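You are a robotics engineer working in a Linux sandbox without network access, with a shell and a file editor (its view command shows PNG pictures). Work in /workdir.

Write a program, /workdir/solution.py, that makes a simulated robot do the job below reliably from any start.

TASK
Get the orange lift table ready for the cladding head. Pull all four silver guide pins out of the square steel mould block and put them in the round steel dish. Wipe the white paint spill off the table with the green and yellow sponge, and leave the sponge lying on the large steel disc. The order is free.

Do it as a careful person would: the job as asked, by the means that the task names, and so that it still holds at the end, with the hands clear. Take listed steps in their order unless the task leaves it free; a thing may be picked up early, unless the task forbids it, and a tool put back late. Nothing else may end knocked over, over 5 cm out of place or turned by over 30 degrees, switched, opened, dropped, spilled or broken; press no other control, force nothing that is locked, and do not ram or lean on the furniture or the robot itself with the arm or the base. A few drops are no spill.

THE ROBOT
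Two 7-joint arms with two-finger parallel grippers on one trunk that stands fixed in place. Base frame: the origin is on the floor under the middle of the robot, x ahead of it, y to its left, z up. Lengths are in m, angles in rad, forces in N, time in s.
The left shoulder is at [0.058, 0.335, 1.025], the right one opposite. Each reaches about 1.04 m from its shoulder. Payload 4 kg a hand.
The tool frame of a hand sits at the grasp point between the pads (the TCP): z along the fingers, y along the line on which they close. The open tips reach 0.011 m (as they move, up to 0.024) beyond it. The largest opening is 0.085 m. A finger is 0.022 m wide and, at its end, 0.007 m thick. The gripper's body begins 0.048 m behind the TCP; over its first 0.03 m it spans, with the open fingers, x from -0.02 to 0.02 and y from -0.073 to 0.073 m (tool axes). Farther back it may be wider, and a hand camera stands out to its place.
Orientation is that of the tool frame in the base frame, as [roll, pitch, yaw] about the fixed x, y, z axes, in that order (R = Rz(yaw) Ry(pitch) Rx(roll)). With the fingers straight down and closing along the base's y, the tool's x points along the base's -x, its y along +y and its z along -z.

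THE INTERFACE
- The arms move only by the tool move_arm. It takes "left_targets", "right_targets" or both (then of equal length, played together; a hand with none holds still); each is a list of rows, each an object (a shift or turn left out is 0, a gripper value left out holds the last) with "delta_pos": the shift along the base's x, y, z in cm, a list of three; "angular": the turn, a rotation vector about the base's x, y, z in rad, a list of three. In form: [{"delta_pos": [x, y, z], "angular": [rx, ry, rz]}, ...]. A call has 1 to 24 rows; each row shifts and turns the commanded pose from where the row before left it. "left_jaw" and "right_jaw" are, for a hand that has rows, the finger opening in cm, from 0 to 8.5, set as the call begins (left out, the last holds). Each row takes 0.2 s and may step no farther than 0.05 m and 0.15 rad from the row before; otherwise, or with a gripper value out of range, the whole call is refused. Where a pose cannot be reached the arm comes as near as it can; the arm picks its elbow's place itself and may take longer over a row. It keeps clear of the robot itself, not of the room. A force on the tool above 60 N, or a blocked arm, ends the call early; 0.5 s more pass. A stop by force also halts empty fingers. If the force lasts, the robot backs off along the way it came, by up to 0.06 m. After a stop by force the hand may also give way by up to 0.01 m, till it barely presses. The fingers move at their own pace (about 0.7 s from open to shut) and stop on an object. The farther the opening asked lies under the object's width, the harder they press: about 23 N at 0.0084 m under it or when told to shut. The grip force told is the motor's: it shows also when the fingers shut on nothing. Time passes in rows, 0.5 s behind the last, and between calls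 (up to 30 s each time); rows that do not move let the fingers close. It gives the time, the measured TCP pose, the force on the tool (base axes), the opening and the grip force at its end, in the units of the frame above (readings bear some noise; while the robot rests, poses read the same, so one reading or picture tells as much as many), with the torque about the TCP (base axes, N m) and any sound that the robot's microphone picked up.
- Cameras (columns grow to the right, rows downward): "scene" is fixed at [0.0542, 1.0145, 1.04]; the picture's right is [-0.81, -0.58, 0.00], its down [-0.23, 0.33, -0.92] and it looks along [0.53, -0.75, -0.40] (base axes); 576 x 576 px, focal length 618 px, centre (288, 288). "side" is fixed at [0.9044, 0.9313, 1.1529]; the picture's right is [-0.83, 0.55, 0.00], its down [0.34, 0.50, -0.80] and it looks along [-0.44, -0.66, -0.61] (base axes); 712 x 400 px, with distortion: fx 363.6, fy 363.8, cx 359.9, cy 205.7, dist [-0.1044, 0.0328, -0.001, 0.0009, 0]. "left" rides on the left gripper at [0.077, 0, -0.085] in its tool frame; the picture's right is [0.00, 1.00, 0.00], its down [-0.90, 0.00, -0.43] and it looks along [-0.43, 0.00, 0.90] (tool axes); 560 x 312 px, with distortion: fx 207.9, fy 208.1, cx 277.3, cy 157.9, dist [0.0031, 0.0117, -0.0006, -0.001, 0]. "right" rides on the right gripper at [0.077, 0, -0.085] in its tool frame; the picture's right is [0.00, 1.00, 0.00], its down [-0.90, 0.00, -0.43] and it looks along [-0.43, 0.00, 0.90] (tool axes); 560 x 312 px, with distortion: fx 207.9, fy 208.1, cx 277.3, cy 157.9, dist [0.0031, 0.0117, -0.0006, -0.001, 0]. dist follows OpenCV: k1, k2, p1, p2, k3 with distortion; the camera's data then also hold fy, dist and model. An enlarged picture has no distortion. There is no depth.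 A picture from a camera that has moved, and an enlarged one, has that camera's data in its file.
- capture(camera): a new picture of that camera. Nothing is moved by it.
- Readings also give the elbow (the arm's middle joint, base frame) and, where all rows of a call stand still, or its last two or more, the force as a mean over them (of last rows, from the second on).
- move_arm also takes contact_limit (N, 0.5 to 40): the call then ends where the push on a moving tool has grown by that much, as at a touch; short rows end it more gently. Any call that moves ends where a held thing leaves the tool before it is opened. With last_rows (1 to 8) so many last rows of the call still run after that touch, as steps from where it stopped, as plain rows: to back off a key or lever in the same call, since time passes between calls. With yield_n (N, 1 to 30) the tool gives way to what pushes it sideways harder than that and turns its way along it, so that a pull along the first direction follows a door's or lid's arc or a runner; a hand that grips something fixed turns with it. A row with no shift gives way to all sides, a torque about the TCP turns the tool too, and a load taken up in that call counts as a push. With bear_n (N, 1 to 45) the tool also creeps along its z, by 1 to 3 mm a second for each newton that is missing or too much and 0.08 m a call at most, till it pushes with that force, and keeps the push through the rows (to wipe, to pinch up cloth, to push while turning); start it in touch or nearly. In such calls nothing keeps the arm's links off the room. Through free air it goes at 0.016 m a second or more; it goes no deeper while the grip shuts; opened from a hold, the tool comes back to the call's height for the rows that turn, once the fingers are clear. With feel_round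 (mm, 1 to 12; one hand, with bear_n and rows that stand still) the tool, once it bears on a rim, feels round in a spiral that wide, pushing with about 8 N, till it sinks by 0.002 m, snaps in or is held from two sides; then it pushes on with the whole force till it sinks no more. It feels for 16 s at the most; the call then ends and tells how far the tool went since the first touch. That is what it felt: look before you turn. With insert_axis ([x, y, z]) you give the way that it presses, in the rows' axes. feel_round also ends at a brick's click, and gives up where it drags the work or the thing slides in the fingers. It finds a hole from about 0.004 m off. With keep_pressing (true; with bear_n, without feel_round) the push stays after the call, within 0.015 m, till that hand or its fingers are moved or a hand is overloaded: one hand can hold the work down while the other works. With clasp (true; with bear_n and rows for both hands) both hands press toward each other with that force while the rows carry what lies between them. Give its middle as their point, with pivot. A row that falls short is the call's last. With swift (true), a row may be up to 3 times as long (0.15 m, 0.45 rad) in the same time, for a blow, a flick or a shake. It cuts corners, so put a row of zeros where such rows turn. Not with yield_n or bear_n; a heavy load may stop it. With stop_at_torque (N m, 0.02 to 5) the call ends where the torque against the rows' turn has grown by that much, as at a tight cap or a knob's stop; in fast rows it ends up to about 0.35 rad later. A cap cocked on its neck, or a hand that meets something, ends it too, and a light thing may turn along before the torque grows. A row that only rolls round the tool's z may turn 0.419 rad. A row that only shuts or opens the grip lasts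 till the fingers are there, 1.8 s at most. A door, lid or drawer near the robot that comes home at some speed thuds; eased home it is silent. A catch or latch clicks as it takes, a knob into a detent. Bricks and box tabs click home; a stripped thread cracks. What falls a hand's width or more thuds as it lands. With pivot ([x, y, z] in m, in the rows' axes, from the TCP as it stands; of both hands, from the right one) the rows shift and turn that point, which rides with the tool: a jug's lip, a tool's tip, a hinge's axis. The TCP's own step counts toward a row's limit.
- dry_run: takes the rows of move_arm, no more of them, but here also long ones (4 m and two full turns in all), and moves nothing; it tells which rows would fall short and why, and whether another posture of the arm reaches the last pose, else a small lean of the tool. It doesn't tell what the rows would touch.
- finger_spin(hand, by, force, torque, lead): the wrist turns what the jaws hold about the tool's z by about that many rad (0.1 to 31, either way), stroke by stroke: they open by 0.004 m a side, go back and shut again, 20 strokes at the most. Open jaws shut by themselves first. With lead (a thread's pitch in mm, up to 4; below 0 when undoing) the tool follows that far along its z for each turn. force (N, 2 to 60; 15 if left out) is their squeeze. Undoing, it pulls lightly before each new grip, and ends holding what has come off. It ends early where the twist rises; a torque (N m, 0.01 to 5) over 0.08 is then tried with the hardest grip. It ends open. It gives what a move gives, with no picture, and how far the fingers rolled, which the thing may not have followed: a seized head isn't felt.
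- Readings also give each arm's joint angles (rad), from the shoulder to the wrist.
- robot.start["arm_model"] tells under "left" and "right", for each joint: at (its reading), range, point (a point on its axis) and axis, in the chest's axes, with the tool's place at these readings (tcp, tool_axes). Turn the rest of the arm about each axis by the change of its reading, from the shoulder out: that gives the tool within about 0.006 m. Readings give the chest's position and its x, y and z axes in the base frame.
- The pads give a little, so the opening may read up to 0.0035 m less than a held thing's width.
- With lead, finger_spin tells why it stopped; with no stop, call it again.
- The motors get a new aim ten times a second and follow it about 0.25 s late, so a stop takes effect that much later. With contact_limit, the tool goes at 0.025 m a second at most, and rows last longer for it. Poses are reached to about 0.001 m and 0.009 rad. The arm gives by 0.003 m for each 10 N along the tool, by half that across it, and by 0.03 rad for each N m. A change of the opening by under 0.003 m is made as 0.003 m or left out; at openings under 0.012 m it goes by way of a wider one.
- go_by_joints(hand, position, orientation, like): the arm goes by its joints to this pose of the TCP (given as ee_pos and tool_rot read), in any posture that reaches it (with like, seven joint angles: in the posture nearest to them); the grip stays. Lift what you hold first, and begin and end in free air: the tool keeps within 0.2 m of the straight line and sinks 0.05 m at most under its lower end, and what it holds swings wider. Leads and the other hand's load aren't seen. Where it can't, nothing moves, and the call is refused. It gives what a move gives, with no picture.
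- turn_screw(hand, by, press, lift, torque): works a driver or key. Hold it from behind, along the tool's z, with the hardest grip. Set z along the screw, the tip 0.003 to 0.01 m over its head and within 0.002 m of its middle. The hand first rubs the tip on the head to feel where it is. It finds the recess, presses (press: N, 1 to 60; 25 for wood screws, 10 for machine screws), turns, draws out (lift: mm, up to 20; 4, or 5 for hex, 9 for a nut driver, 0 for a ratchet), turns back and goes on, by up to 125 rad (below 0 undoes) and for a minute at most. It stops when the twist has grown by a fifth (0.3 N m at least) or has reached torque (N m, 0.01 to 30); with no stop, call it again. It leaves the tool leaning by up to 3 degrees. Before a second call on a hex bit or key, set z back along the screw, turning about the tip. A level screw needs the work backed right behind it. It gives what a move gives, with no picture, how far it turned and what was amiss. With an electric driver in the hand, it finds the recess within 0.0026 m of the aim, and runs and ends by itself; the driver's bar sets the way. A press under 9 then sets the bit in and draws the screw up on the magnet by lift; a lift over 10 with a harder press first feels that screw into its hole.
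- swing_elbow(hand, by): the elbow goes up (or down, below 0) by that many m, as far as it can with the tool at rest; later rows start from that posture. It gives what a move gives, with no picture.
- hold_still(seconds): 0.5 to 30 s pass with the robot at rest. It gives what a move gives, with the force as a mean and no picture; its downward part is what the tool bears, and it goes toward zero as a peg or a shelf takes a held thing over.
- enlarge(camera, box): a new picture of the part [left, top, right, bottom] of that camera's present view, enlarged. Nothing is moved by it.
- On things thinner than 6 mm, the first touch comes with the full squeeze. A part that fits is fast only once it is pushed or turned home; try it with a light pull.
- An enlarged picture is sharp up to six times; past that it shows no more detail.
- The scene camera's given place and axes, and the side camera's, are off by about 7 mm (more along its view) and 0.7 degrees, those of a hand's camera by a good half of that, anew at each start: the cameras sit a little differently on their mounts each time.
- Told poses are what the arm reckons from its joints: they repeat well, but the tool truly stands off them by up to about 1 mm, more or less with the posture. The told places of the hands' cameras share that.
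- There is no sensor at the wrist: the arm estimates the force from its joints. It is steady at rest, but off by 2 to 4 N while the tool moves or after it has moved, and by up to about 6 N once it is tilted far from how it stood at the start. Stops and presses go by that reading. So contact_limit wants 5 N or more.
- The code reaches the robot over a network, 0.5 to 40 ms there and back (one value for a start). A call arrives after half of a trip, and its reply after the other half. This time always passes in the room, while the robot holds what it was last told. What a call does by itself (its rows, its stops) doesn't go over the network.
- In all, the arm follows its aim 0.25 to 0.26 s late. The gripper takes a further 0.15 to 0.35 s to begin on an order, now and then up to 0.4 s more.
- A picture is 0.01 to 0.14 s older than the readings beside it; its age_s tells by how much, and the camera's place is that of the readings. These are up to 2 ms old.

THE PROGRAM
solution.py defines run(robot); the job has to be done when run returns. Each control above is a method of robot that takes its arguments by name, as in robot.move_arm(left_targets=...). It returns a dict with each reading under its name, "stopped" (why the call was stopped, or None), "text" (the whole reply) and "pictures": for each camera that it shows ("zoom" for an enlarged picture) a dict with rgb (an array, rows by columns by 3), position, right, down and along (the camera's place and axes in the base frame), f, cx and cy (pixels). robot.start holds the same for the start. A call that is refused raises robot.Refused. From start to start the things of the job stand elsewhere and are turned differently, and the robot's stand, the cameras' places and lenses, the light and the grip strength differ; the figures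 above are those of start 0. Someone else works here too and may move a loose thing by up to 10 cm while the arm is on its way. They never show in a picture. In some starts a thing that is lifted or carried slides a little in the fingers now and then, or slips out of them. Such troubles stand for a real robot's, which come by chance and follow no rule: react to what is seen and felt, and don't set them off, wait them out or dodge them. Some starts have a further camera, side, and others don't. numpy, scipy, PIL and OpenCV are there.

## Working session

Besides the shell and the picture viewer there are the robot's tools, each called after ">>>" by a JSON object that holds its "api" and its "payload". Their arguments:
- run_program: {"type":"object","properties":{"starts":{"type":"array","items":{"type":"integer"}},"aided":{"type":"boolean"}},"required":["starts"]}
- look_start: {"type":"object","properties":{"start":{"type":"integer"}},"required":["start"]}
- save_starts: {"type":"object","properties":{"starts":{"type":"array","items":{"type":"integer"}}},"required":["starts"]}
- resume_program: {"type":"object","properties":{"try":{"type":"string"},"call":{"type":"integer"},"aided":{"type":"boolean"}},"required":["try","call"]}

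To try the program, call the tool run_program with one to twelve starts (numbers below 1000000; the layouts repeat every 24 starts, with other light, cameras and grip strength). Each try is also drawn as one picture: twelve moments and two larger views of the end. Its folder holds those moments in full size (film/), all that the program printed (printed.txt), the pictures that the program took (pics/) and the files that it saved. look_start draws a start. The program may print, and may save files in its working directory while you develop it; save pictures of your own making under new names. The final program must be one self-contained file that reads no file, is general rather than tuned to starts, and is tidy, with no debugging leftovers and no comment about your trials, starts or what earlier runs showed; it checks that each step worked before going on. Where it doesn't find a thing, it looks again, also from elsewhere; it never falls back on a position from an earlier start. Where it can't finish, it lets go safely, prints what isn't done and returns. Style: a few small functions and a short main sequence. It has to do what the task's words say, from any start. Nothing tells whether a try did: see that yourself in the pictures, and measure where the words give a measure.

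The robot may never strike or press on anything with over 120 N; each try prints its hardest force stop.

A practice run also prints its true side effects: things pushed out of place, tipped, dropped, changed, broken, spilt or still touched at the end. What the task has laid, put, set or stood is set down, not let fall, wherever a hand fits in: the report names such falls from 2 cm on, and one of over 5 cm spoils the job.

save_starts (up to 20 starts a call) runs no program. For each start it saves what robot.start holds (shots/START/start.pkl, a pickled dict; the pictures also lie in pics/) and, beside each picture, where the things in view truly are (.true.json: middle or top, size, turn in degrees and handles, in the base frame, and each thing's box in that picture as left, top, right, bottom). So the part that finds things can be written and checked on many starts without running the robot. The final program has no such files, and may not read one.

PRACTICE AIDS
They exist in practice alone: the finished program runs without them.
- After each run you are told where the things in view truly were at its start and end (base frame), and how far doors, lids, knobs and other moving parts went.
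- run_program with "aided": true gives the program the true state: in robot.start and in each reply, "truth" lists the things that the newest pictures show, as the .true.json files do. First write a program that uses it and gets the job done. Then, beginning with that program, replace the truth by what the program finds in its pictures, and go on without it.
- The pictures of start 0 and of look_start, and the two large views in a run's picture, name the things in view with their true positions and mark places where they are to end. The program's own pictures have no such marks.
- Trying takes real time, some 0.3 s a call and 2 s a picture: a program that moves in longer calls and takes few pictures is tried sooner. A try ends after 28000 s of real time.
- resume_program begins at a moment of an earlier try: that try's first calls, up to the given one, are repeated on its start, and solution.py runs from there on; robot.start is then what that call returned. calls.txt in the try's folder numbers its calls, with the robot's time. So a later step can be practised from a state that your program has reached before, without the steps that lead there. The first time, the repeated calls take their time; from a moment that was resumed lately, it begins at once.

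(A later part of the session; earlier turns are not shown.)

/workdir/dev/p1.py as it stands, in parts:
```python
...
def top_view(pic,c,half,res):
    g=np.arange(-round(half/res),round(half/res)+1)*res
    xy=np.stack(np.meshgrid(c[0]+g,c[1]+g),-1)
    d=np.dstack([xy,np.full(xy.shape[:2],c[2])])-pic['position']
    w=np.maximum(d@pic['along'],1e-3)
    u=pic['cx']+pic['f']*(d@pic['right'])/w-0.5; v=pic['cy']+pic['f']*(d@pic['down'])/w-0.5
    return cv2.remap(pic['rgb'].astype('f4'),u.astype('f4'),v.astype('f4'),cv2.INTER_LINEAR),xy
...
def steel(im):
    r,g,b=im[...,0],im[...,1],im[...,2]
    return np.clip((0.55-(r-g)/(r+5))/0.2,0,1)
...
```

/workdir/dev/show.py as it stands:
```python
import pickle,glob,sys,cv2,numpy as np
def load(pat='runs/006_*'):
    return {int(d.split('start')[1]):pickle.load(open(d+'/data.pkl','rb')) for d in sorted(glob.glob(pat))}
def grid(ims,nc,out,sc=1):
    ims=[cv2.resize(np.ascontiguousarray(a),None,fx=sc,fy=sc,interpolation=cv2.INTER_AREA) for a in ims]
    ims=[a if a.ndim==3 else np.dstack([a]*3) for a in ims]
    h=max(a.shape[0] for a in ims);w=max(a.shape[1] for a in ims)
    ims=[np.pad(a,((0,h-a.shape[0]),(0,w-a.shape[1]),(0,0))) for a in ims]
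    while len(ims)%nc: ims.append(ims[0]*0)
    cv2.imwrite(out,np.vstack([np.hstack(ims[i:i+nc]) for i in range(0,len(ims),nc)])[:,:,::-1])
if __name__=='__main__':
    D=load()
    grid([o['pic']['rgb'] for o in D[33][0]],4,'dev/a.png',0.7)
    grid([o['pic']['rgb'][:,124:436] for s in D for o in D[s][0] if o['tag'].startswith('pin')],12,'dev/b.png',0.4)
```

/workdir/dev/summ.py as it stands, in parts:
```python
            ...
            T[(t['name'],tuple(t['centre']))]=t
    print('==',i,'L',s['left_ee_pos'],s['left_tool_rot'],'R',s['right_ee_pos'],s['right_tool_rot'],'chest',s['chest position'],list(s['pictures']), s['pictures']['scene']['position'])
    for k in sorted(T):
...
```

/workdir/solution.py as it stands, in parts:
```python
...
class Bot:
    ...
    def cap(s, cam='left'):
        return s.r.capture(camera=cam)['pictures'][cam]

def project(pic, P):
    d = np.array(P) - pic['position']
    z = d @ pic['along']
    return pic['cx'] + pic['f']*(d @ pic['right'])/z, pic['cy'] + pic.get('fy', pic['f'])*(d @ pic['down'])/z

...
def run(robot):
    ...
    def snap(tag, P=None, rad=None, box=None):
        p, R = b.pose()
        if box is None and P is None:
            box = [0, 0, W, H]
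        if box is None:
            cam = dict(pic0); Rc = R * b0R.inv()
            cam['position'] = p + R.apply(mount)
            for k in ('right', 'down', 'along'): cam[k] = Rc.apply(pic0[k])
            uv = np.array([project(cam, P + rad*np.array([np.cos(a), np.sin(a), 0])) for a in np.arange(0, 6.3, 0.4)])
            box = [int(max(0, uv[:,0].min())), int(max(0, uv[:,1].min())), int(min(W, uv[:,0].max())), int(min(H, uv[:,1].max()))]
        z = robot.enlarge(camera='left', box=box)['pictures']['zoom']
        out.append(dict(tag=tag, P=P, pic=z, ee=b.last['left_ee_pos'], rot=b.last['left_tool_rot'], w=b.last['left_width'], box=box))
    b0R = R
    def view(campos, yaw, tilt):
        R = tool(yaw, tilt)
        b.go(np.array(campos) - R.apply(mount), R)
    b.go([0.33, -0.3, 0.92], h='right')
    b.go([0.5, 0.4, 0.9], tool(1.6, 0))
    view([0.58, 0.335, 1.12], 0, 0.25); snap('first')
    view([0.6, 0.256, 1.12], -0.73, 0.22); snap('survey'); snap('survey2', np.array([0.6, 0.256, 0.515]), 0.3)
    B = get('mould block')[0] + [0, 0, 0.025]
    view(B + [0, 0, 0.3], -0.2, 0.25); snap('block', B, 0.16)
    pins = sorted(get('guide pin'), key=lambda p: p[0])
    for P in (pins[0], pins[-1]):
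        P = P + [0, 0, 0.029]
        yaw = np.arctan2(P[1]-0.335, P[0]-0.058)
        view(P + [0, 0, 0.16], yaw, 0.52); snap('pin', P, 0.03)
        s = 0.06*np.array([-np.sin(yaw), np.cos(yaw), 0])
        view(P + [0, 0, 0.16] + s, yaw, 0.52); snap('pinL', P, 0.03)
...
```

View /workdir/dev/a.png

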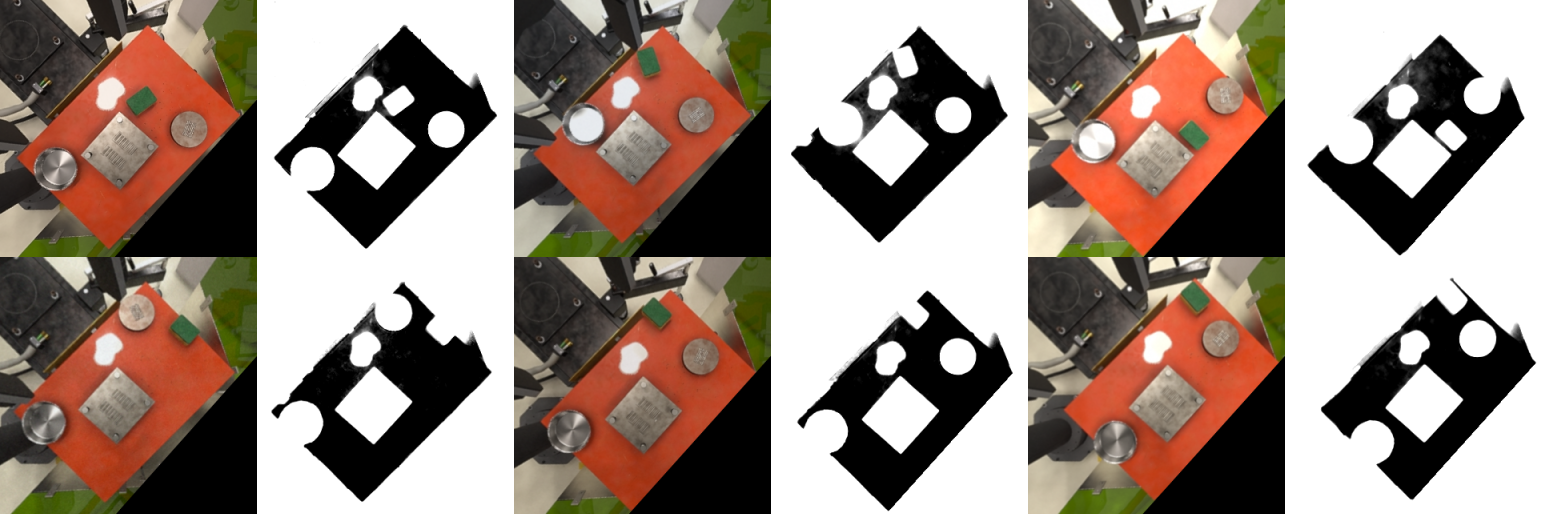

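```bash
cd /workdir && cat > dev/p3.py <<'E'
import sys; sys.path.insert(0,'dev')
from p1 import *
D=load()
for s in (24,26,33,40,46):
    out,T,m=D[s]; P={o['tag']:o for o in out}
    im,xy=top_view(P['survey']['pic'],[.62,.26,.515],.55,.002)
    mk=cv2.morphologyEx((steel(im)<.5).astype('u1'),cv2.MORPH_OPEN,np.ones((5,5)))
    n,l,st,_=cv2.connectedComponentsWithStats(mk); k=1+st[1:,4].argmax()
    pts=xy[l==k]; a=np.radians(48); u=pts@[np.cos(a),np.sin(a)]; v=pts@[-np.sin(a),np.cos(a)]
    print(s,np.diff(np.percentile(u,[.3,99.7])),np.diff(np.percentile(v,[.3,99.7])))
E
python3 dev/p3.py
```

```text
24 [0.71557198] [0.49852073]
26 [0.72616481] [0.50803341]
33 [0.71093993] [0.49834235]
40 [0.72050529] [0.47475967]
46 [0.70344348] [0.4941766]
```

```bash
cd /workdir && cat > dev/main.py <<'E'
"""Gets the lift table ready: guide pins into the dish, spill wiped, sponge on the disc.

The left arm does the work and finds everything with its own camera. An attitude of the
hand is (yaw, tilt, roll): yaw is the heading of its camera side, and tilt swings the
fingers from straight down toward that heading. Lengths are in m, angles in rad.
"""
from dataclasses import dataclass, replace
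from itertools import product
from typing import Callable

import cv2
import numpy as np
from scipy.ndimage import map_coordinates
from scipy.optimize import minimize
from scipy.spatial import cKDTree
from scipy.spatial.transform import Rotation

UP = np.array([0.0, 0.0, 1.0])
SHOULDER = np.array([0.058, 0.335, 1.025])
WRIST_TO_TCP = 0.31
CAMERA_PLACE = np.array([0.077, 0.0, -0.085])   # in the tool frame
CAMERA_PITCH = 0.445                            # between its axis and the tool's z
RIGHT_HAND_REST = np.array([0.33, -0.30, 0.92])
OPEN = 0.085
TRAVEL_HEIGHT = 0.125                           # of the TCP over the table
LOOK_DISTANCE = 0.33

PIN_LENGTH, PIN_INSET, PIN_TILT = 0.058, 0.022, 0.52
DISH_FLOOR = 0.014                              # over the table
SPONGE_JAW, WIPE_FORCE = 0.04, 8


class Trouble(Exception):
    """A step did not work."""


# ---------------------------------------------------------------- the things and their looks

def redness(rgb):
    return (rgb[..., 0] - rgb[..., 1]) / (rgb[..., 0] + 5)


def steel(rgb):
    return np.clip((0.48 - redness(rgb)) / 0.16, 0, 1)


def orange(rgb):
    return 1 - steel(rgb)


def green(rgb):
    r, g, b = np.moveaxis(rgb, -1, 0)
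    return np.clip(((g - r) / (g + 5) - 0.1) / 0.15, 0, 1) * np.clip((b / (g + 5) - 0.2) / 0.1, 0, 1)


def brightness(rgb):
    return np.log(rgb[..., 1] + 15)


def edge(d):
    return -d * np.exp(-d * d)


def dark_line(d):
    return (2 * d * d - 1) * np.exp(-d * d)


@dataclass
class Thing:
    """A prism whose top is a rounded rectangle; `pos` is the middle of that top."""
    name: str
    half: tuple
    corner: float
    height: float
    colour: Callable = steel
    profile: Callable = edge      # how the colour runs across the outline
    grain: float = 0.003          # the detail at which the outline is sought
    least: float = 0.35           # the contrast at which it counts as seen
    pos: np.ndarray = None
    yaw: float = 0.0

    def distance(self, xy):
        """Signed distance of points from the outline, seen from above."""
        q = np.abs(turned(xy - self.pos[:2], -self.yaw)) - self.half + self.corner
        return np.linalg.norm(np.maximum(q, 0), axis=-1) + np.minimum(q.max(-1), 0) - self.corner

    def gap(self, points):
        return np.maximum(self.distance(points[..., :2]), points[..., 2] - self.pos[2])


TABLE = Thing("table", (0.36, 0.25), 0.005, 0.0, orange, grain=0.008)
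BLOCK = Thing("mould block", (0.1, 0.09), 0.002, 0.05, least=0.5)
DISH = Thing("dish", (0.075, 0.075), 0.075, 0.042)
DISC = Thing("disc", (0.066, 0.066), 0.066, 0.022)
SPONGE = Thing("sponge", (0.045, 0.03), 0.008, 0.032, green, least=0.5)
PIN_HEAD = Thing("pin", (0.01, 0.01), 0.01, 0.078, brightness, dark_line, 0.0004, 0.1)


def turned(xy, yaw):
    c, s = np.cos(yaw), np.sin(yaw)
    return np.asarray(xy) @ np.array([[c, s], [-s, c]])


def at_height(xy, z):
    return np.concatenate([xy, np.full(np.shape(xy)[:-1] + (1,), z)], axis=-1)


def heading(offset):
    return np.arctan2(offset[..., 1], offset[..., 0])


def grid(radius, step):
    line = np.arange(-int(radius / step), int(radius / step) + 1) * step
    return np.stack(np.meshgrid(line, line), -1)


def sample(picture, layer, points):
    """A layer of the picture where these points show; NaN outside the picture."""
    ray = points - picture["position"]
    scale = picture["f"] / np.maximum(ray @ picture["along"], 1e-3)
    pixel = [picture["cy"] + scale * (ray @ picture["down"]) - 0.5,
             picture["cx"] + scale * (ray @ picture["right"]) - 0.5]
    return map_coordinates(layer, pixel, order=1, cval=np.nan)


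def outline_kernel(thing, yaw):
    """Weights round a thing's middle that give the contrast across its outline."""
    xy = grid(np.hypot(*thing.half) + 4 * thing.grain, thing.grain)
    weight = thing.profile(replace(thing, pos=np.zeros(3), yaw=yaw).distance(xy) / (1.7 * thing.grain))
    weight[np.abs(weight) < 0.02] = 0
    return xy, weight / np.where(weight > 0, weight[weight > 0].sum(), -weight[weight < 0].sum())


def match(picture, thing, centre, radius, heights, allowed=None):
    """The thing where its outline fits the picture best, or None if it fits nowhere.

    Given several heights, it also tells the height from the size that the thing shows."""
    blur = 0.5 * thing.grain * picture["f"] / np.linalg.norm(picture["position"] - [*centre[:2], heights[0]])
    layer = cv2.GaussianBlur(thing.colour(picture["rgb"].astype("f4")), (0, 0), blur)
    xy = centre[:2] + grid(radius + np.hypot(*thing.half), thing.grain)
    barred = np.linalg.norm(xy - centre[:2], axis=-1) > radius
    if allowed:
        barred |= ~allowed(xy)
    yaws = [0.0] if thing.corner == thing.half[0] else np.arange(0, np.pi, 0.07)
    kernels = [outline_kernel(thing, yaw)[1].astype("f4") for yaw in yaws]
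    best, guess = -np.inf, None
    for z in heights:
        view = np.nan_to_num(sample(picture, layer, at_height(xy, z)), nan=layer.mean())
        for yaw, kernel in zip(yaws, kernels):
            score = np.where(barred, -1, cv2.filter2D(view, -1, kernel, borderType=cv2.BORDER_REPLICATE))
            if score.max() > best:
                best, guess = score.max(), np.array([*xy.reshape(-1, 2)[score.argmax()], z, yaw])

    offsets, weight = outline_kernel(thing, 0.0)
    offsets, weight = offsets[weight != 0], weight[weight != 0]
    steps = thing.grain * np.array([1, 1, 3 * (len(heights) > 1), (len(yaws) > 1) / thing.half[0]])

    def misfit(change):
        x, y, z, yaw = guess + steps * change
        seen = sample(picture, layer, at_height(turned(offsets, yaw) + [x, y], z))
        return -weight @ np.nan_to_num(seen, nan=layer.mean())

    fit = minimize(misfit, np.zeros(4), method="Nelder-Mead",
                   options=dict(initial_simplex=np.eye(5, 4), xatol=0.02, fatol=1e-4))
    pose = guess + steps * fit.x
    TRACE('match', thing.name, pose, -fit.fun, best)
    return replace(thing, pos=pose[:3], yaw=pose[3]) if min(best + 0.1, -fit.fun) > thing.least else None


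# ---------------------------------------------------------------- the hand

def rotation(att):
    yaw, tilt, roll = np.moveaxis(np.asarray(att, float), -1, 0)
    return Rotation.from_euler("xyz", np.stack([np.pi + roll, -tilt, yaw], -1))


def in_reach(pos, att):
    wrist = pos - WRIST_TO_TCP * rotation(att).apply(UP) - SHOULDER
    return ((np.linalg.norm(wrist, axis=-1) < 0.722) & (np.linalg.norm(wrist[..., :2], axis=-1) > 0.27)
            & (np.abs(att[0] - heading(wrist)) < 2.1))


def hand_points(opening):
    """Points all over the fingers, knuckles, body and camera, in the tool frame."""
    y = opening / 2
    boxes = [(-0.011, 0.011, y, y + 0.007, 0.0, 0.023), (-0.011, 0.011, y, y + 0.013, -0.012, 0.012),
             (-0.02, 0.02, y, y + 0.032, -0.04, -0.016), (-0.02, 0.02, 0.0, 0.073, -0.08, -0.048),
             (-0.055, -0.033, 0.0, 0.016, -0.124, -0.083), (0.065, 0.095, 0.0, 0.014, -0.115, -0.082),
             (-0.036, 0.08, 0.0, 0.04, -0.16, -0.125)]
    side = np.array([p for b in boxes for p in product(np.linspace(*b[:2], 3), np.linspace(*b[2:4], 3), b[4:])])
    return np.vstack([side, side * [1, -1, 1]])


class Hand:
    """The left hand and its camera."""

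    def __init__(self, robot):
        self.robot, self.reading = robot, robot.start
        self.lens = robot.start["pictures"]["left"]
        self.mount_error = np.zeros(3)
        self.opening = OPEN

    @property
    def pos(self):
        return np.array(self.reading["left_ee_pos"])

    @property
    def att(self):
        """The yaw is counted on as the wrist is wound, so that no turn runs into its stop."""
        roll, pitch, yaw = self.reading["left_tool_rot"]
        joints = self.reading["left_joint angles"]
        wound = -joints[0] - joints[6]
        return np.array([wound + (yaw - wound + np.pi) % (2 * np.pi) - np.pi, -pitch, roll % (2 * np.pi) - np.pi])

    @property
    def holding(self):
        return self.reading["left_gripper_force"] > 2 and self.reading["left_width"] > max(self.opening + 0.001, 0.01)

    def follow(self, points, att=None, **options):
        """Goes through the points, one a row. Returns why it was stopped, or None."""
        shifts = np.diff([self.pos, *points], axis=0) * 100
        turns = rotation(np.linspace(self.att, self.att if att is None else att, len(points) + 1))
        turns = (turns[1:] * turns[:-1].inv()).as_rotvec()
        rows = [dict(delta_pos=s.tolist(), angular=t.tolist()) for s, t in zip(shifts, turns)]
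        for first in range(0, len(rows), 24):
            self.reading = self.robot.move_arm(left_targets=rows[first:first + 24], **options)
            if self.reading["stopped"]:
                break
        return self.reading["stopped"]

    def go(self, pos, att=None, pace=0.035, **options):
        """A straight move. Returns why it was stopped, or None."""
        turn = 0 if att is None else np.abs(att - self.att).sum()
        rows = int(max(np.linalg.norm(pos - self.pos) / pace, turn / 0.13)) + 1
        return self.follow(np.linspace(self.pos, pos, rows + 1)[1:], att, **options)

    def reach(self, pos, att=None, **options):
        """A straight move that has to arrive."""
        stopped = self.go(pos, att, **options)
        if stopped or np.linalg.norm(self.pos - pos) > 0.01:
            raise Trouble(stopped or "the hand did not arrive")

    def jaw(self, opening):
        self.opening = opening
        self.reading = self.robot.move_arm(left_targets=[{}, {}], left_jaw=opening * 100)

    def picture(self, sight, spread):
        """An enlarged picture round the line `sight` rad above the camera's axis."""
        rows, columns = self.lens["rgb"].shape[:2]
        f, cx, cy = self.lens["f"], self.lens["cx"], self.lens["cy"]
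        wide = f * np.tan(spread) / np.cos(sight)
        box = [cx - wide, cy - f * np.tan(sight + spread), cx + wide, cy - f * np.tan(sight - spread)]
        box = np.clip(box, 0, [columns, rows, columns, rows]).astype(int).tolist()
        picture = dict(self.robot.enlarge(camera="left", box=box)["pictures"]["zoom"])
        picture["position"] = picture["position"] + rotation(self.att).apply(self.mount_error)
        return picture


# ---------------------------------------------------------------- the work place

class Cell:
    """The table and what stands on it, as last seen, and the hand's ways about it."""

    def __init__(self, robot):
        self.hand = Hand(robot)
        self.table = self.block = None
        self.loose = {}      # by name
        self.holes = []      # pins not yet seen to be out of the block

    @property
    def level(self):
        return self.table.pos[2]

    def things(self, but=None):
        return [t for t in [self.block, *self.loose.values(), *self.holes] if t and t.name != but]

    def clearance(self, pos, att, points, but=None):
        """How far these points of the tool frame would be from the nearest thing."""
        points = np.asarray(pos)[..., None, :] + rotation(att).apply(points)
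        return np.min([thing.gap(points).min(-1) for thing in self.things(but)], axis=0)

    def choose(self, poses, opening, but=None):
        """The first pose that is in reach and leaves the hand room, else the roomiest."""
        poses = [pose for pose in poses if in_reach(*pose)]
        room = [min(self.clearance(*pose, hand_points(opening), but), 0.006) for pose in poses]
        if not poses or max(room) < -0.002:
            raise Trouble("there is no way to get the hand there")
        return poses[int(np.argmax(room))]

    def travel(self, pos, att):
        """Goes to the pose, or to travel height over it, passing above all things."""
        safe = self.level + TRAVEL_HEIGHT if self.table else self.hand.pos[2]
        if self.hand.pos[2] < safe - 0.01:
            self.hand.reach(at_height(self.hand.pos[:2], safe))
        self.hand.reach(at_height(pos[:2], max(pos[2], safe)), np.asarray(att, float))

    def look(self, target, radius, distance=LOOK_DISTANCE, sight=0.21, turn=0.0, slant=0.0):
        """A picture of a place, from as nearly above it (or that slant) as the arm reaches."""
        lean = CAMERA_PITCH - sight
        line = CAMERA_PLACE + distance * np.array([-np.sin(lean), 0, np.cos(lean)])
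        for more in sorted(np.arange(-0.7, 0.71, 0.05), key=abs):
            att = np.array([heading(target - SHOULDER) + turn, lean + slant + more, 0])
            pos = target - rotation(att).apply(line)
            if in_reach(pos, att):
                self.travel(pos, att)
                return self.hand.picture(sight, np.arctan(radius / distance))
        raise Trouble("the camera cannot be brought there")

    def free_for(self, thing):
        """Tells where the thing can be: over the table and not within another steel thing."""
        others = [] if thing.colour is green else [t for t in self.things(thing.name) if t.colour is steel]
        return lambda xy: np.all([self.table.distance(xy) < 0] + [t.distance(xy) > 0.03 for t in others], axis=0)

    def spot(self, thing, picture, centre, radius):
        rests = [self.loose.get(DISC.name)] if thing.colour is green else []
        found = match(picture, thing, centre, radius, [self.level + thing.height], self.free_for(thing))
        support = self.support(found.pos, thing.name) if found else self.level
        if support > self.level:
            found = match(picture, thing, found.pos, 0.04, [support + thing.height]) or found
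        return found

    def support(self, pos, but=None):
        """The height of what lies under a place."""
        tops = [self.level + DISH_FLOOR if t.name == DISH.name else t.pos[2]
                for t in self.things(but) if t.distance(pos[:2]) < 0]
        return max(tops, default=self.level)

    def survey(self, *wanted):
        """Seeks things over the whole table, from one side after another."""
        wanted = list(wanted)
        across = (self.table.yaw - heading(self.table.pos - SHOULDER)) % np.pi - np.pi / 2
        along = turned([self.table.half[0] / 2, 0], self.table.yaw)
        for shift, turn in (0, across), (1, across), (-1, across), (0, 0.0):
            picture = self.look(self.table.pos + [*(shift * along), 0], 0.45, 0.6, turn=turn)
            for thing in list(wanted):
                self.loose.pop(thing.name, None)
                found = self.spot(thing, picture, self.table.pos, 0.45)
                if found:
                    self.loose[thing.name] = found
                    wanted.remove(thing)
            if not wanted:
                return
        raise Trouble(f"the {wanted[0].name} was not found")

    def find(self, thing, **view):
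        """Looks closely at a loose thing, and follows it up if it has been moved."""
        for _ in range(5):
            if thing.name not in self.loose:
                self.survey(thing)
            known = self.loose.pop(thing.name)
            found = self.spot(thing, self.look(known.pos, 0.15, **view), known.pos, 0.13)
            if found:
                self.loose[thing.name] = found
                if np.linalg.norm(found.pos - known.pos) < 0.03:
                    return found
        raise Trouble(f"the {thing.name} could not be seen clearly")

    def find_table(self):
        """Looks down in front of the shoulder, and from there to either side."""
        for side in 0.0, -0.25, 0.25:
            place = SHOULDER + [0.5, side, -0.5]
            picture = self.look(place, 0.6, 0.6)
            self.table = match(picture, TABLE, place, 0.35, place[2] + np.arange(-0.2, 0.21, 0.025))
            if self.table:
                heights = self.level + BLOCK.height + np.arange(-0.04, 0.041, 0.02)
                self.block = match(picture, BLOCK, self.table.pos, 0.35, heights, self.free_for(BLOCK))
            if self.block:
                return
        raise Trouble("the table with the mould block was not found")

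    def calibrate(self):
        """Views of the block from several sides give its true place and the camera's offset."""
        terms, places = [], []
        for turn, slant in (0, 0), (1.5, -0.35), (0, 0.4), (-1.5, -0.35), (0, -0.35):
            picture = self.look(self.block.pos, 0.16, turn=turn, slant=slant)
            seen = match(picture, BLOCK, self.block.pos, 0.05, self.block.pos[2] + np.arange(-0.02, 0.021, 0.01))
            if seen:
                self.block = seen
                terms.append(np.hstack([np.eye(3), -rotation(self.hand.att).as_matrix()]))
                places.append(seen.pos)
        if len(places) < 4:
            raise Trouble("the mould block could not be measured")
        solution = np.linalg.lstsq(np.vstack(terms), np.hstack(places), rcond=None)[0]
        TRACE('calib', solution, np.vstack(terms) @ solution - np.hstack(places))
        self.block.pos, self.hand.mount_error = solution[:3], solution[3:]
        self.table.pos[2] = self.block.pos[2] - BLOCK.height
        for signs in product((1, -1), repeat=2):
            xy = self.block.pos[:2] + turned(np.subtract(BLOCK.half, PIN_INSET) * signs, self.block.yaw)
            self.holes.append(replace(PIN_HEAD, pos=at_height(xy, self.level + PIN_HEAD.height)))

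    def grip(self, pos, att, opening, squeeze):
        """Comes down on a thing with open fingers and takes hold of it."""
        self.hand.jaw(opening)
        self.travel(pos + 0.04 * UP, att)
        self.hand.reach(pos, att, pace=0.005, contact_limit=12)
        self.hand.jaw(squeeze)
        if not self.hand.holding:
            raise Trouble("the fingers closed on nothing")

    def lift(self):
        self.hand.reach(self.hand.pos + 0.04 * UP, pace=0.005, contact_limit=30)
        if not self.hand.holding:
            raise Trouble("the thing slipped out of the fingers")

    def lower(self, z):
        """Goes down to that height, or until a touch that a second try confirms."""
        for _ in range(4):
            before = self.hand.pos
            stopped = self.hand.go(at_height(before[:2], z), pace=0.004, contact_limit=6)
            if not stopped or before[2] - self.hand.pos[2] < 0.002:
                break
        if not self.hand.holding:
            raise Trouble("the thing slipped out of the fingers")

    def let_go(self, opening=OPEN):
        self.hand.jaw(opening)
        self.hand.go(at_height(self.hand.pos[:2], max(self.hand.pos[2], self.level + TRAVEL_HEIGHT)), pace=0.02)


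# ---------------------------------------------------------------- the pins

HEAD_IN_HAND = np.array([0.002, 0.0, 0.009])    # the middle of a held pin's head, in the tool frame


def see_pin(cell, hole):
    """The head of the pin that stands in this hole, or None if the hole is empty."""
    for turn in 0.0, 0.8:
        picture = cell.look(hole.pos, 0.04, turn=turn)
        head = match(picture, PIN_HEAD, hole.pos, 0.012, [hole.pos[2]])
        if head:
            light = sample(picture, brightness(picture["rgb"].astype("f4")), at_height(head.pos[:2] + grid(0.014, 0.001), head.pos[2]))
            TRACE('pin light', np.median(light[10:19, 10:19]) - np.median(light))
            return head if np.median(light[10:19, 10:19]) - np.median(light) > -0.4 else None
    return None


def pull_pin(cell, head):
    """Takes the pin with the hand tilted, so that it can be laid down by tilting back."""
    yaws = heading(head.pos - SHOULDER) + np.array([0, 0.4, -0.4, 0.8, -0.8, 1.2, -1.2])
    atts = [np.array([yaw, PIN_TILT, 0]) for yaw in yaws]
    cell.grip(*cell.choose([(head.pos - 0.005 * UP - rotation(a).apply(HEAD_IN_HAND), a) for a in atts], 0.05,
                           but=PIN_HEAD.name), 0.05, 0.0)
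    cell.lift()


def lay_pin(cell, lane):
    """Lays the held pin in the dish, shaft end first, beside those already there."""
    dish = cell.find(DISH, distance=0.18)
    yaws = heading(dish.pos - SHOULDER) + np.array([0, -0.3, 0.3, -0.6, 0.6, -0.9, 0.9, -1.2, 1.2, -1.5, 1.5])
    floor = cell.level + DISH_FLOOR
    poses = []
    for yaw in yaws:
        att = np.array([yaw, -PIN_TILT, 0])
        head = at_height(dish.pos[:2] + turned([0.012, lane], yaw), floor + 0.033)
        poses.append((head - rotation(att).apply(HEAD_IN_HAND), att))
    pos, att = cell.choose(poses, 0.03, but=DISH.name)
    cell.travel(pos, att)
    cell.hand.reach(pos + 0.03 * UP, att, pace=0.015)
    cell.lower(pos[2])
    cell.let_go(0.03)


def clear_pins(cell):
    lanes = [0.031, -0.031, 0.011, -0.011]
    while cell.holes:
        cell.holes.sort(key=lambda hole: np.linalg.norm(hole.pos - cell.loose[DISH.name].pos))
        head = see_pin(cell, cell.holes[0])
        if head:
            pull_pin(cell, head)
            cell.holes.pop(0)
            lay_pin(cell, lanes.pop(0))
            cell.hand.jaw(OPEN)
            cell.find(DISH)
        else:
            cell.holes.pop(0)


# ---------------------------------------------------------------- the spill and the sponge

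def see_paint(cell, centre, radius, **view):
    """The places on the bare table that are whiter than the table."""
    picture = cell.look(centre, radius, **view)
    xy = centre[:2] + grid(radius, 0.002)
    rgb = picture["rgb"].astype("f4")
    blue = sample(picture, cv2.GaussianBlur(rgb[..., 2] / (rgb[..., 0] + 5), (0, 0), 1), at_height(xy, cell.level))
    bare = np.isfinite(blue) & (cell.table.distance(xy) < -0.015)
    toward = (picture["position"][:2] - xy) / (picture["position"][2] - cell.level)
    for thing, part in product(cell.things(), (0, 0.5, 1)):
        bare &= thing.distance(xy + toward * part * (thing.pos[2] - cell.level)) > 0.008
    paint = bare & (blue > np.percentile(blue[bare], 30) + 0.12) & (sample(picture, rgb[..., 0], at_height(xy, cell.level)) > 110)
    paint = cv2.morphologyEx(paint.astype("u1"), cv2.MORPH_OPEN, np.ones((2, 2)))
    count, labels, stats, _ = cv2.connectedComponentsWithStats(paint)
    TRACE('paint', sorted(stats[1:, 4])[::-1][:8])
    return [xy[labels == k] for k in range(1, count) if stats[k, 4] >= 6]


def sponge_grips(sponge, tilt):
    """Ways to take the sponge across its width, those nearest to that tilt first."""
    atts = [np.array(a) for a in product(sponge.yaw + np.pi * np.arange(-2, 2), np.arange(-0.3, 0.81, 0.1), (0, 0.12, -0.12, 0.24, -0.24))]
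    atts.sort(key=lambda a: abs(a[1] - tilt) + 3 * (a[1] < tilt - 0.05) + 20 * abs(a[2]) + 0.01 * abs(a[0]))
    return [(sponge.pos + 0.001 * UP - 0.002 * rotation(a).apply(UP), a) for a in atts]


def tilt_to_reach(place):
    for tilt in np.arange(0, 0.81, 0.1):
        if in_reach(place, [heading(place - SHOULDER), tilt, 0]):
            break
    return tilt


def take_sponge(cell):
    """Takes the sponge with the hand tilted as far as it will need to reach the disc."""
    tilt = tilt_to_reach(cell.find(DISC).pos + 0.03 * UP)
    sponge = cell.find(SPONGE)
    pos, att = cell.choose(sponge_grips(sponge, tilt), OPEN, but=SPONGE.name)
    cell.grip(pos, att, OPEN, SPONGE_JAW)
    del cell.loose[SPONGE.name]
    cell.lift()
    return att[1]


def plan_wipe(cell, paint, tilt):
    """An inward spiral over the paint that keeps the sponge and the hand off all things."""
    centre = (paint.min(0) + paint.max(0)) / 2
    angles = np.arange(0, 2 * np.pi, 0.2)
    ways = np.stack([np.cos(angles), np.sin(angles)], -1)
    rim = ways * np.maximum(((paint - centre) @ ways.T).max(0) - 0.008, 0.02)[:, None]
    turns = int(np.linalg.norm(rim, axis=1).max() / 0.02) + 1
    shrink = np.clip(np.linspace(1 + 1 / turns, 0.2, (turns + 1) * len(rim)), 0, 1)
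    spiral = centre + np.tile(rim, (turns + 1, 1)) * shrink[:, None]
    places = at_height(centre + grid(np.abs(rim).max() + 0.05, 0.005).reshape(-1, 2), cell.level + 0.027)
    sole = at_height(grid(0.045, 0.015)[1:-1].reshape(-1, 2), -0.025)
    plans = []
    for yaw in heading(places[0] - SHOULDER) + np.arange(-1.6, 1.61, 0.2):
        att = np.array([yaw, tilt, 0])
        load = rotation(att).inv().apply(rotation([yaw, 0, 0]).apply(sole * [1, 1, -1]))
        free = places[(cell.clearance(places, att, np.vstack([hand_points(SPONGE_JAW), load])) > 0.006)
                      & (cell.table.distance(places[:, :2]) < -0.015) & in_reach(places, att)]
        if len(free):
            detour, nearest = cKDTree(free[:, :2]).query(spiral)
            plans.append((np.mean(detour ** 2), np.where(detour[:, None] < 0.004, spiral, free[nearest, :2]), att))
    if not plans:
        raise Trouble("there is no room to wipe")
    TRACE('wipe plan', [round(p[0] ** 0.5, 4) for p in plans])
    return min(plans, key=lambda plan: plan[0])[1:]


def wipe(cell, paint, tilt):
    path, att = plan_wipe(cell, paint, tilt)
    path = np.vstack([path, path[::-1], path])
    run = np.concatenate([[0], np.cumsum(np.linalg.norm(np.diff(path, axis=0), axis=1))])
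    path = np.stack([np.interp(np.arange(0, run[-1], 0.01), run, path[:, k]) for k in (0, 1)], -1)
    cell.travel(at_height(path[0], cell.level), att)
    cell.hand.reach(at_height(path[0], cell.level + 0.055), att, pace=0.02)
    cell.lower(cell.level + 0.02)
    for first in range(0, len(path), 24):
        stopped = cell.hand.follow(at_height(path[first:first + 24], cell.hand.pos[2]), att,
                                   bear_n=WIPE_FORCE, insert_axis=[0, 0, -1])
        if stopped or not cell.hand.holding:
            raise Trouble(stopped or "the sponge slipped out of the fingers")
    cell.lift()


def put_sponge(cell, tilt):
    disc = cell.find(DISC, distance=0.24, sight=0.38)
    pos = disc.pos + 0.032 * UP
    yaws = heading(pos - SHOULDER) + np.array([0, 0.3, -0.3, 0.6, -0.6, 0.9, -0.9])
    pos, att = cell.choose([(pos, np.array([yaw, tilt, 0])) for yaw in yaws], OPEN, but=DISC.name)
    cell.travel(pos, att)
    cell.hand.reach(pos + 0.025 * UP, att, pace=0.02)
    cell.lower(pos[2] - 0.012)
    cell.let_go()
    cell.loose[SPONGE.name] = replace(SPONGE, pos=pos)


def clear_spill(cell):
    patches = see_paint(cell, cell.table.pos, 0.45, distance=0.6)
    centre = at_height(max(patches, key=len).mean(0), cell.level)
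    for _ in range(3):
        patches = see_paint(cell, centre, 0.13)
        if not patches:
            return
        tilt = take_sponge(cell)
        wipe(cell, np.vstack(patches), tilt)
        put_sponge(cell, tilt)
        cell.find(SPONGE)


def park_right_hand(robot):
    shift = (RIGHT_HAND_REST - robot.start["right_ee_pos"]) * 100
    robot.move_arm(right_targets=[dict(delta_pos=(shift / 16).tolist())] * 16)


def run(robot):
    cell = Cell(robot)
    park_right_hand(robot)
    cell.find_table()
    cell.calibrate()
    cell.survey(DISH, DISC, SPONGE)
    clear_pins(cell)
    clear_spill(cell)
E
cat > dev/tail.py <<'E'

# ---- dev tail
import time as _time
np.set_printoptions(precision=4, suppress=True, linewidth=200)
_LOG = open('trace.txt', 'w')
def TRACE(*a):
    print(*[round(float(x), 3) if isinstance(x, (float, np.floating)) else x for x in a], file=_LOG, flush=True)
class _Spy:
    def __init__(s, r): s._r = r; s.start = r.start; s.Refused = r.Refused; s.n = 0
    def __getattr__(s, name):
        f = getattr(s._r, name)
        def g(**k):
            r = f(**k); s.n += 1
            if name == 'move_arm':
                import inspect
                st = [x.function for x in inspect.stack()[1:8] if x.function not in ('follow', 'go', 'reach', 'run', '_run', '<module>')][:3]
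                o = {a: b for a, b in k.items() if 'targets' not in a and a != 'insert_axis'}
                TRACE(f'#{s.n}', r['time_s'], '<'.join(st), len(k.get('left_targets', [])), o or '', r['left_ee_pos'], r['left_tool_rot'], 'F', r['left_force'], 'w', r['left_width'], r['left_gripper_force'], r['stopped'] or '', r.get('sound', ''))
                extra = [l for l in r['text'].split('\n') if not l.startswith(('left_', 'right_', 'chest', 'time_s', 'left joints', 'right joints')) and l != r['stopped']]
                if extra: TRACE('   TEXT', extra)
            else: TRACE(f'#{s.n}', name, k)
            return r
        return g
_run = run
def run(robot):
    _run(_Spy(robot))
E
cat dev/main.py dev/tail.py > solution.py; python3 -c "import ast;ast.parse(open('solution.py').read())"
```

```text
(no output)
```

>>> {"api": "run_program", "payload": {"starts": [28]}}

```text
start 28: the program ran to its end; ended at 552 s after 234 calls; force stops 0; side effects: none; picture: runs/007_start28/film.png
truly, at the start (base frame, m): guide pin middle [0.571, 0.312, 0.564], turned -135.0 degrees; steel parts dish middle [0.389, 0.293, 0.536], turned -140.0 degrees; guide pin middle [0.466, 0.196, 0.564], turned -135.0 degrees; guide pin middle [0.672, 0.221, 0.564], turned -135.0 degrees; guide pin middle [0.568, 0.105, 0.564], turned -135.0 degrees; sponge middle [0.621, 0.525, 0.531]; large steel disc middle [0.8, 0.33, 0.526], turned 36.0 degrees; mould block middle [0.569, 0.209, 0.54], turned -132.0 degrees; lift table top middle [0.599, 0.256, 0.507], slid to -0.0 (shut -0.16, open 0.16)
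truly, at the end (base frame, m): guide pin middle [0.374, 0.248, 0.538], turned -105.0 degrees; steel parts dish middle [0.389, 0.293, 0.536], turned -140.0 degrees; guide pin middle [0.385, 0.337, 0.539], turned 107.0 degrees; guide pin middle [0.38, 0.269, 0.538], turned -85.0 degrees; guide pin middle [0.387, 0.317, 0.539], turned 100.0 degrees; sponge middle [0.803, 0.331, 0.553]; large steel disc middle [0.8, 0.33, 0.526], turned 36.0 degrees; lift table top middle [0.599, 0.256, 0.507], slid to -0.0 (shut -0.16, open 0.16); mould block middle [0.569, 0.209, 0.54], turned -132.0 degrees
truly, parts that move: lift table top slides from -160 (shut) to 160 (open) mm: -0 at the start, -0 to -0 on the way, -0 at the end; inner lift cross arm turns from -22 (shut) to 26 (open) degrees: -0 at the start, -0 to -0 on the way, -0 at the end; outer lift cross arm turns from -22 (shut) to 26 (open) degrees: -0 at the start, -0 to -0 on the way, -0 at the end; right screen wing turns from 0 (shut) to 47 (open) degrees: -0 at the start, -0 to -0 on the way, -0 at the end; lift pump plunger slides from 0 (shut) to 40 (open) mm: -0 at the start, -0 to -0 on the way, -0 at the end; far inner jack crank turns from 0 (shut) to 1080 (open) degrees: -0 at the start, -0 to -0 on the way, -0 at the end; left screen wing turns from 0 (shut) to 25 (open) degrees: 0 at the start, 0 to 0 on the way, 0 at the end
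```

```bash
cd /workdir; grep -v '^#' runs/007_start28/trace.txt | cut -c1-230 | head -70; grep -E 'grip|lift|lower|let_go|wipe' runs/007_start28/trace.txt | cut -c1-200 | head -42
```

```text
match table [0.5998 0.2536 0.4829 0.779 ] 0.649 0.568
match mould block [0.57   0.2094 0.5561 0.8275] 0.915 0.876
match mould block [0.5711 0.2079 0.5525 0.8301] 0.925 0.832
match mould block [0.5706 0.2059 0.5522 0.8303] 0.906 0.854
match mould block [0.5739 0.2068 0.5535 0.8315] 0.926 0.882
match mould block [0.5695 0.2139 0.5539 0.8286] 0.877 0.808
match mould block [0.5661 0.2086 0.5537 0.83  ] 0.872 0.843
calib [ 0.5703  0.2097  0.5664  0.0022 -0.0017 -0.0135] [-0.0003 -0.0001  0.0002  0.0001 -0.0002  0.001   0.0002  0.0002 -0.0001 -0.0002 -0.0001 -0.0007  0.0002  0.0003 -0.0005]
match dish [0.3914 0.2932 0.5584 0.    ] 0.501 0.495
match disc [0.7967 0.3276 0.5384 0.    ] 0.89 0.859
match sponge [0.6214 0.5207 0.5484 1.891 ] 0.847 0.794
match pin [0.4679 0.1967 0.5944 0.    ] 0.314 0.296
pin light 0.041
match dish [0.39   0.2933 0.5584 0.    ] 0.646 0.627
match dish [0.3907 0.2936 0.5584 0.    ] 0.693 0.685
match pin [0.5715 0.3136 0.5944 0.    ] 0.428 0.426
pin light 0.036
match dish [0.3904 0.2936 0.5584 0.    ] 0.645 0.644
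match dish [0.3908 0.2931 0.5584 0.    ] 0.692 0.688
match pin [0.5694 0.1067 0.5944 0.    ] 0.357 0.354
pin light 0.001
match dish [0.3894 0.2934 0.5584 0.    ] 0.646 0.624
match dish [0.3905 0.2931 0.5584 0.    ] 0.692 0.679
match pin [0.6733 0.2228 0.5944 0.    ] 0.378 0.344
pin light 0.017
match dish [0.3891 0.2933 0.5584 0.    ] 0.644 0.62
match dish [0.3904 0.2936 0.5584 0.    ] 0.702 0.681
paint [np.int32(6886), np.int32(34), np.int32(29), np.int32(16), np.int32(16), np.int32(11), np.int32(10), np.int32(10)]
paint [np.int32(2533), np.int32(12)]
match disc [0.8006 0.3312 0.5384 0.    ] 0.904 0.887
match sponge [0.6219 0.5251 0.5484 1.9   ] 0.936 0.862
wipe plan [np.float64(0.0057), np.float64(0.0041), np.float64(0.0042), np.float64(0.004), np.float64(0.004), np.float64(0.0041), np.float64(0.0043), np.float64(0.0045), np.float64(0.0043), np.float64(0.0045), np.float64(0.0048), n
match disc [0.8    0.3317 0.5384 0.    ] 0.648 0.641
match sponge [ 0.8125  0.3335  0.5484 -0.0054] 0.581 0.579
match sponge [0.8081 0.3326 0.5704 0.0027] 0.896 0.865
paint [np.int32(12), np.int32(8)]
match disc [0.8035 0.3313 0.5384 0.    ] 0.901 0.897
match disc [0.7916 0.338  0.5924 0.    ] 0.276 0.276
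match sponge [0.8079 0.333  0.5484 0.0154] 0.631 0.63
match sponge [0.8055 0.333  0.5704 0.0004] 0.926 0.922
wipe plan [np.float64(0.0074), np.float64(0.0056), np.float64(0.0057), np.float64(0.0058), np.float64(0.0058), np.float64(0.0058), np.float64(0.0061), np.float64(0.0062), np.float64(0.006), np.float64(0.0059), np.float64(0.0058), 
match disc [0.801  0.3308 0.5384 0.    ] 0.667 0.662
match sponge [ 0.8136  0.3315  0.5484 -0.0048] 0.588 0.585
match sponge [ 0.8084  0.3326  0.5704 -0.0181] 0.895 0.866
paint [np.int32(14)]
match disc [0.8021 0.3321 0.5384 0.    ] 0.901 0.86
match disc [0.7903 0.3381 0.5924 0.    ] 0.276 0.275
match sponge [ 0.8131  0.3311  0.5484 -0.0061] 0.579 0.572
match sponge [ 0.809   0.3324  0.5704 -0.0119] 0.89 0.849
wipe plan [np.float64(0.0048), np.float64(0.0048), np.float64(0.0048), np.float64(0.0048), np.float64(0.0048), np.float64(0.0048), np.float64(0.0048), np.float64(0.0048), np.float64(0.0048), np.float64(0.0048), np.float64(0.0048),
match disc [0.8006 0.3319 0.5384 0.    ] 0.704 0.696
match sponge [ 0.8097  0.3324  0.5484 -0.004 ] 0.586 0.586
match sponge [ 0.8055  0.3318  0.5704 -0.003 ] 0.901 0.878
#19 36.4 jaw<grip<pull_pin 2 {'left_jaw': 5.0} [0.4154, 0.2156, 0.8234] [3.141, -0.232, -0.319] F [0.7, -1.4, 1.2] w 0.051 0.0  
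#20 39.1 travel<grip<pull_pin 6  [0.4622, 0.1988, 0.6421] [-3.14, -0.522, -0.323] F [-1.3, -1.3, -1.0] w 0.051 0.1  
#21 41.6 grip<pull_pin<clear_pins 10 {'contact_limit': 12} [0.4622, 0.1984, 0.5953] [3.14, -0.522, -0.33] F [-0.8, -0.9, -0.8] w 0.051 0.0  
#22 43.1 jaw<grip<pull_pin 2 {'left_jaw': 0.0} [0.4621, 0.1984, 0.5953] [3.141, -0.522, -0.33] F [-0.8, -0.9, -0.7] w 0.021 40.1  
#23 45.4 lift<pull_pin<clear_pins 9 {'contact_limit': 30} [0.4618, 0.199, 0.6347] [3.141, -0.52, -0.332] F [-1.2, 0.5, -1.5] w 0.021 40.3  
#28 52.5 lower<lay_pin<clear_pins 8 {'contact_limit': 6} [0.4094, 0.322, 0.5724] [3.137, 0.518, -0.131] F [2.1, 2.8, -0.6] w 0.021 40.2  
#29 53.8 jaw<let_go<lay_pin 2 {'left_jaw': 3.0} [0.4094, 0.322, 0.5725] [3.137, 0.518, -0.131] F [1.9, 2.8, 0.6] w 0.03 0.1  
#30 55.1 let_go<lay_pin<clear_pins 4  [0.4087, 0.3218, 0.6417] [3.137, 0.517, -0.131] F [2.0, 3.5, -0.1] w 0.03 0.0  
#36 61.7 jaw<grip<pull_pin 2 {'left_jaw': 5.0} [0.5173, 0.3164, 0.8234] [-3.138, -0.236, -0.045] F [-1.2, -1.3, -0.5] w 0.05 0.1  
#37 64.0 travel<grip<pull_pin 9  [0.5665, 0.3095, 0.6412] [3.14, -0.52, 0.761] F [-0.1, 0.7, -1.2] w 0.05 0.1  
#38 66.5 grip<pull_pin<clear_pins 10 {'contact_limit': 12} [0.5678, 0.3089, 0.597] [3.138, -0.52, 0.759] F [0.5, -1.1, -0.4] w 0.05 0.1  
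#39 68.1 jaw<grip<pull_pin 2 {'left_jaw': 0.0} [0.568, 0.3088, 0.5964] [3.138, -0.52, 0.752] F [-0.5, -0.8, -1.6] w 0.021 39.7  
#40 70.4 lift<pull_pin<clear_pins 9 {'contact_limit': 30} [0.5677, 0.309, 0.6361] [3.138, -0.52, 0.752] F [0.9, -0.5, -1.8] w 0.021 39.8  
#45 78.2 lower<lay_pin<clear_pins 8 {'contact_limit': 6} [0.4007, 0.2609, 0.5729] [3.14, 0.515, -0.124] F [0.5, 1.7, -1.2] w 0.021 39.9  
#46 79.5 jaw<let_go<lay_pin 2 {'left_jaw': 3.0} [0.4007, 0.2608, 0.573] [3.14, 0.515, -0.124] F [1.0, 1.4, 0.5] w 0.03 0.1  
#47 80.8 let_go<lay_pin<clear_pins 4  [0.4011, 0.2605, 0.6418] [3.14, 0.513, -0.124] F [2.5, 2.5, -0.5] w 0.03 0.1  
#53 87.5 jaw<grip<pull_pin 2 {'left_jaw': 5.0} [0.518, 0.1287, 0.8242] [-3.14, -0.234, -0.428] F [0.0, 1.3, -1.2] w 0.05 0.0  
#54 89.4 travel<grip<pull_pin 6  [0.5639, 0.1096, 0.6408] [-3.141, -0.518, -0.417] F [-1.4, -0.7, 1.0] w 0.05 0.1  
#55 91.7 grip<pull_pin<clear_pins 9 {'contact_limit': 12} [0.5642, 0.1094, 0.5959] [3.138, -0.527, -0.415] F [-0.4, -1.2, 0.8] w 0.05 0.2  
#56 93.2 jaw<grip<pull_pin 2 {'left_jaw': 0.0} [0.5636, 0.109, 0.5955] [3.136, -0.527, -0.415] F [-1.5, -1.7, 0.3] w 0.021 39.8  
#57 95.5 lift<pull_pin<clear_pins 9 {'contact_limit': 30} [0.5641, 0.1096, 0.6353] [3.138, -0.527, -0.415] F [-1.3, -0.1, -2.9] w 0.021 39.7  
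#62 103.2 lower<lay_pin<clear_pins 8 {'contact_limit': 6} [0.4054, 0.3018, 0.5746] [3.137, 0.522, -0.127] F [1.3, 1.8, 2.0] w 0.021 39.3 stopped in row 8 (left hand): the force on the tool changed by 
#63 103.9 lower<lay_pin<clear_pins 1 {'contact_limit': 6} [0.4065, 0.3019, 0.5743] [3.138, 0.52, -0.127] F [2.1, 0.8, 4.8] w 0.021 40.0  
#64 106.2 jaw<let_go<lay_pin 2 {'left_jaw': 3.0} [0.4068, 0.3015, 0.5751] [3.138, 0.522, -0.127] F [1.6, 2.0, 2.8] w 0.03 0.0  
#65 107.5 let_go<lay_pin<clear_pins 4  [0.4054, 0.3028, 0.6387] [3.137, 0.52, -0.129] F [1.9, 3.1, -0.5] w 0.03 0.0  
#71 114.7 jaw<grip<pull_pin 2 {'left_jaw': 5.0} [0.6191, 0.2314, 0.8234] [3.142, -0.237, -0.187] F [0.6, -1.4, -0.6] w 0.05 0.1  
#72 117.0 travel<grip<pull_pin 9  [0.6692, 0.2269, 0.6418] [-3.14, -0.52, -0.98] F [-2.2, 1.7, 0.0] w 0.05 0.0  
#73 119.5 grip<pull_pin<clear_pins 10 {'contact_limit': 12} [0.6706, 0.2292, 0.5958] [3.142, -0.52, -0.979] F [-0.9, -0.2, 0.6] w 0.05 0.1  
#74 121.0 jaw<grip<pull_pin 2 {'left_jaw': 0.0} [0.6696, 0.2277, 0.596] [3.136, -0.522, -0.979] F [-4.1, -2.0, 1.0] w 0.021 39.7  
#75 123.3 lift<pull_pin<clear_pins 9 {'contact_limit': 30} [0.671, 0.2288, 0.6358] [3.141, -0.52, -0.979] F [-1.5, 1.3, -2.8] w 0.021 40.3  
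#80 131.6 lower<lay_pin<clear_pins 8 {'contact_limit': 6} [0.4023, 0.2798, 0.5761] [3.134, 0.519, -0.124] F [2.2, 2.0, 1.0] w 0.021 39.6 stopped in row 8 (left hand): the force on the tool changed by 
#81 132.7 lower<lay_pin<clear_pins 1 {'contact_limit': 6} [0.4032, 0.2798, 0.5759] [3.134, 0.519, -0.124] F [1.3, 3.0, 0.9] w 0.021 40.2 stopped in row 1 (left hand): the force on the tool changed by 
#82 134.0 jaw<let_go<lay_pin 2 {'left_jaw': 3.0} [0.4032, 0.2798, 0.5759] [3.134, 0.519, -0.124] F [1.6, 2.6, 0.3] w 0.029 0.2  
#83 135.3 let_go<lay_pin<clear_pins 4  [0.4018, 0.2795, 0.6413] [3.134, 0.517, -0.124] F [2.1, 0.6, 0.4] w 0.029 0.0  
#95 149.5 jaw<grip<take_sponge 2 {'left_jaw': 8.5} [0.5691, 0.5036, 0.7777] [3.14, -0.241, 0.317] F [1.8, 1.4, -0.5] w 0.085 0.1  
#96 152.6 travel<grip<take_sponge 13  [0.6223, 0.5259, 0.6409] [3.14, -0.204, -1.238] F [0.6, 1.8, -1.1] w 0.085 0.1  
#97 156.7 grip<take_sponge<clear_spill 18 {'contact_limit': 12} [0.6222, 0.5256, 0.5514] [3.138, -0.197, -1.241] F [-0.9, 1.4, -0.1] w 0.085 0.1  
#98 158.4 jaw<grip<take_sponge 2 {'left_jaw': 4.0} [0.6237, 0.5264, 0.554] [3.14, -0.197, -1.241] F [-2.3, 0.1, 4.0] w 0.042 6.5  
#99 160.7 lift<take_sponge<clear_spill 9 {'contact_limit': 30} [0.623, 0.5259, 0.5911] [3.14, -0.197, -1.241] F [1.2, 0.7, -0.2] w 0.041 5.0  
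wipe plan [np.float64(0.0057), np.float64(0.0041), np.float64(0.0042), np.float64(0.004), np.float64(0.004), np.float64(0.0041), np.float64(0.0043), np.float64(0.0045), np.float64(0.0043), np.float64(
#100 164.1 travel<wipe<clear_spill 2  [0.6228, 0.5256, 0.6406] [3.14, -0.197, -1.241] F [0.3, 1.8, 0.3] w 0.041 5.0  
#101 165.2 travel<wipe<clear_spill 3  [0.585, 0.4455, 0.6421] [-3.137, -0.199, -0.857] F [1.5, 0.3, 0.8] w 0.041 5.1  
```

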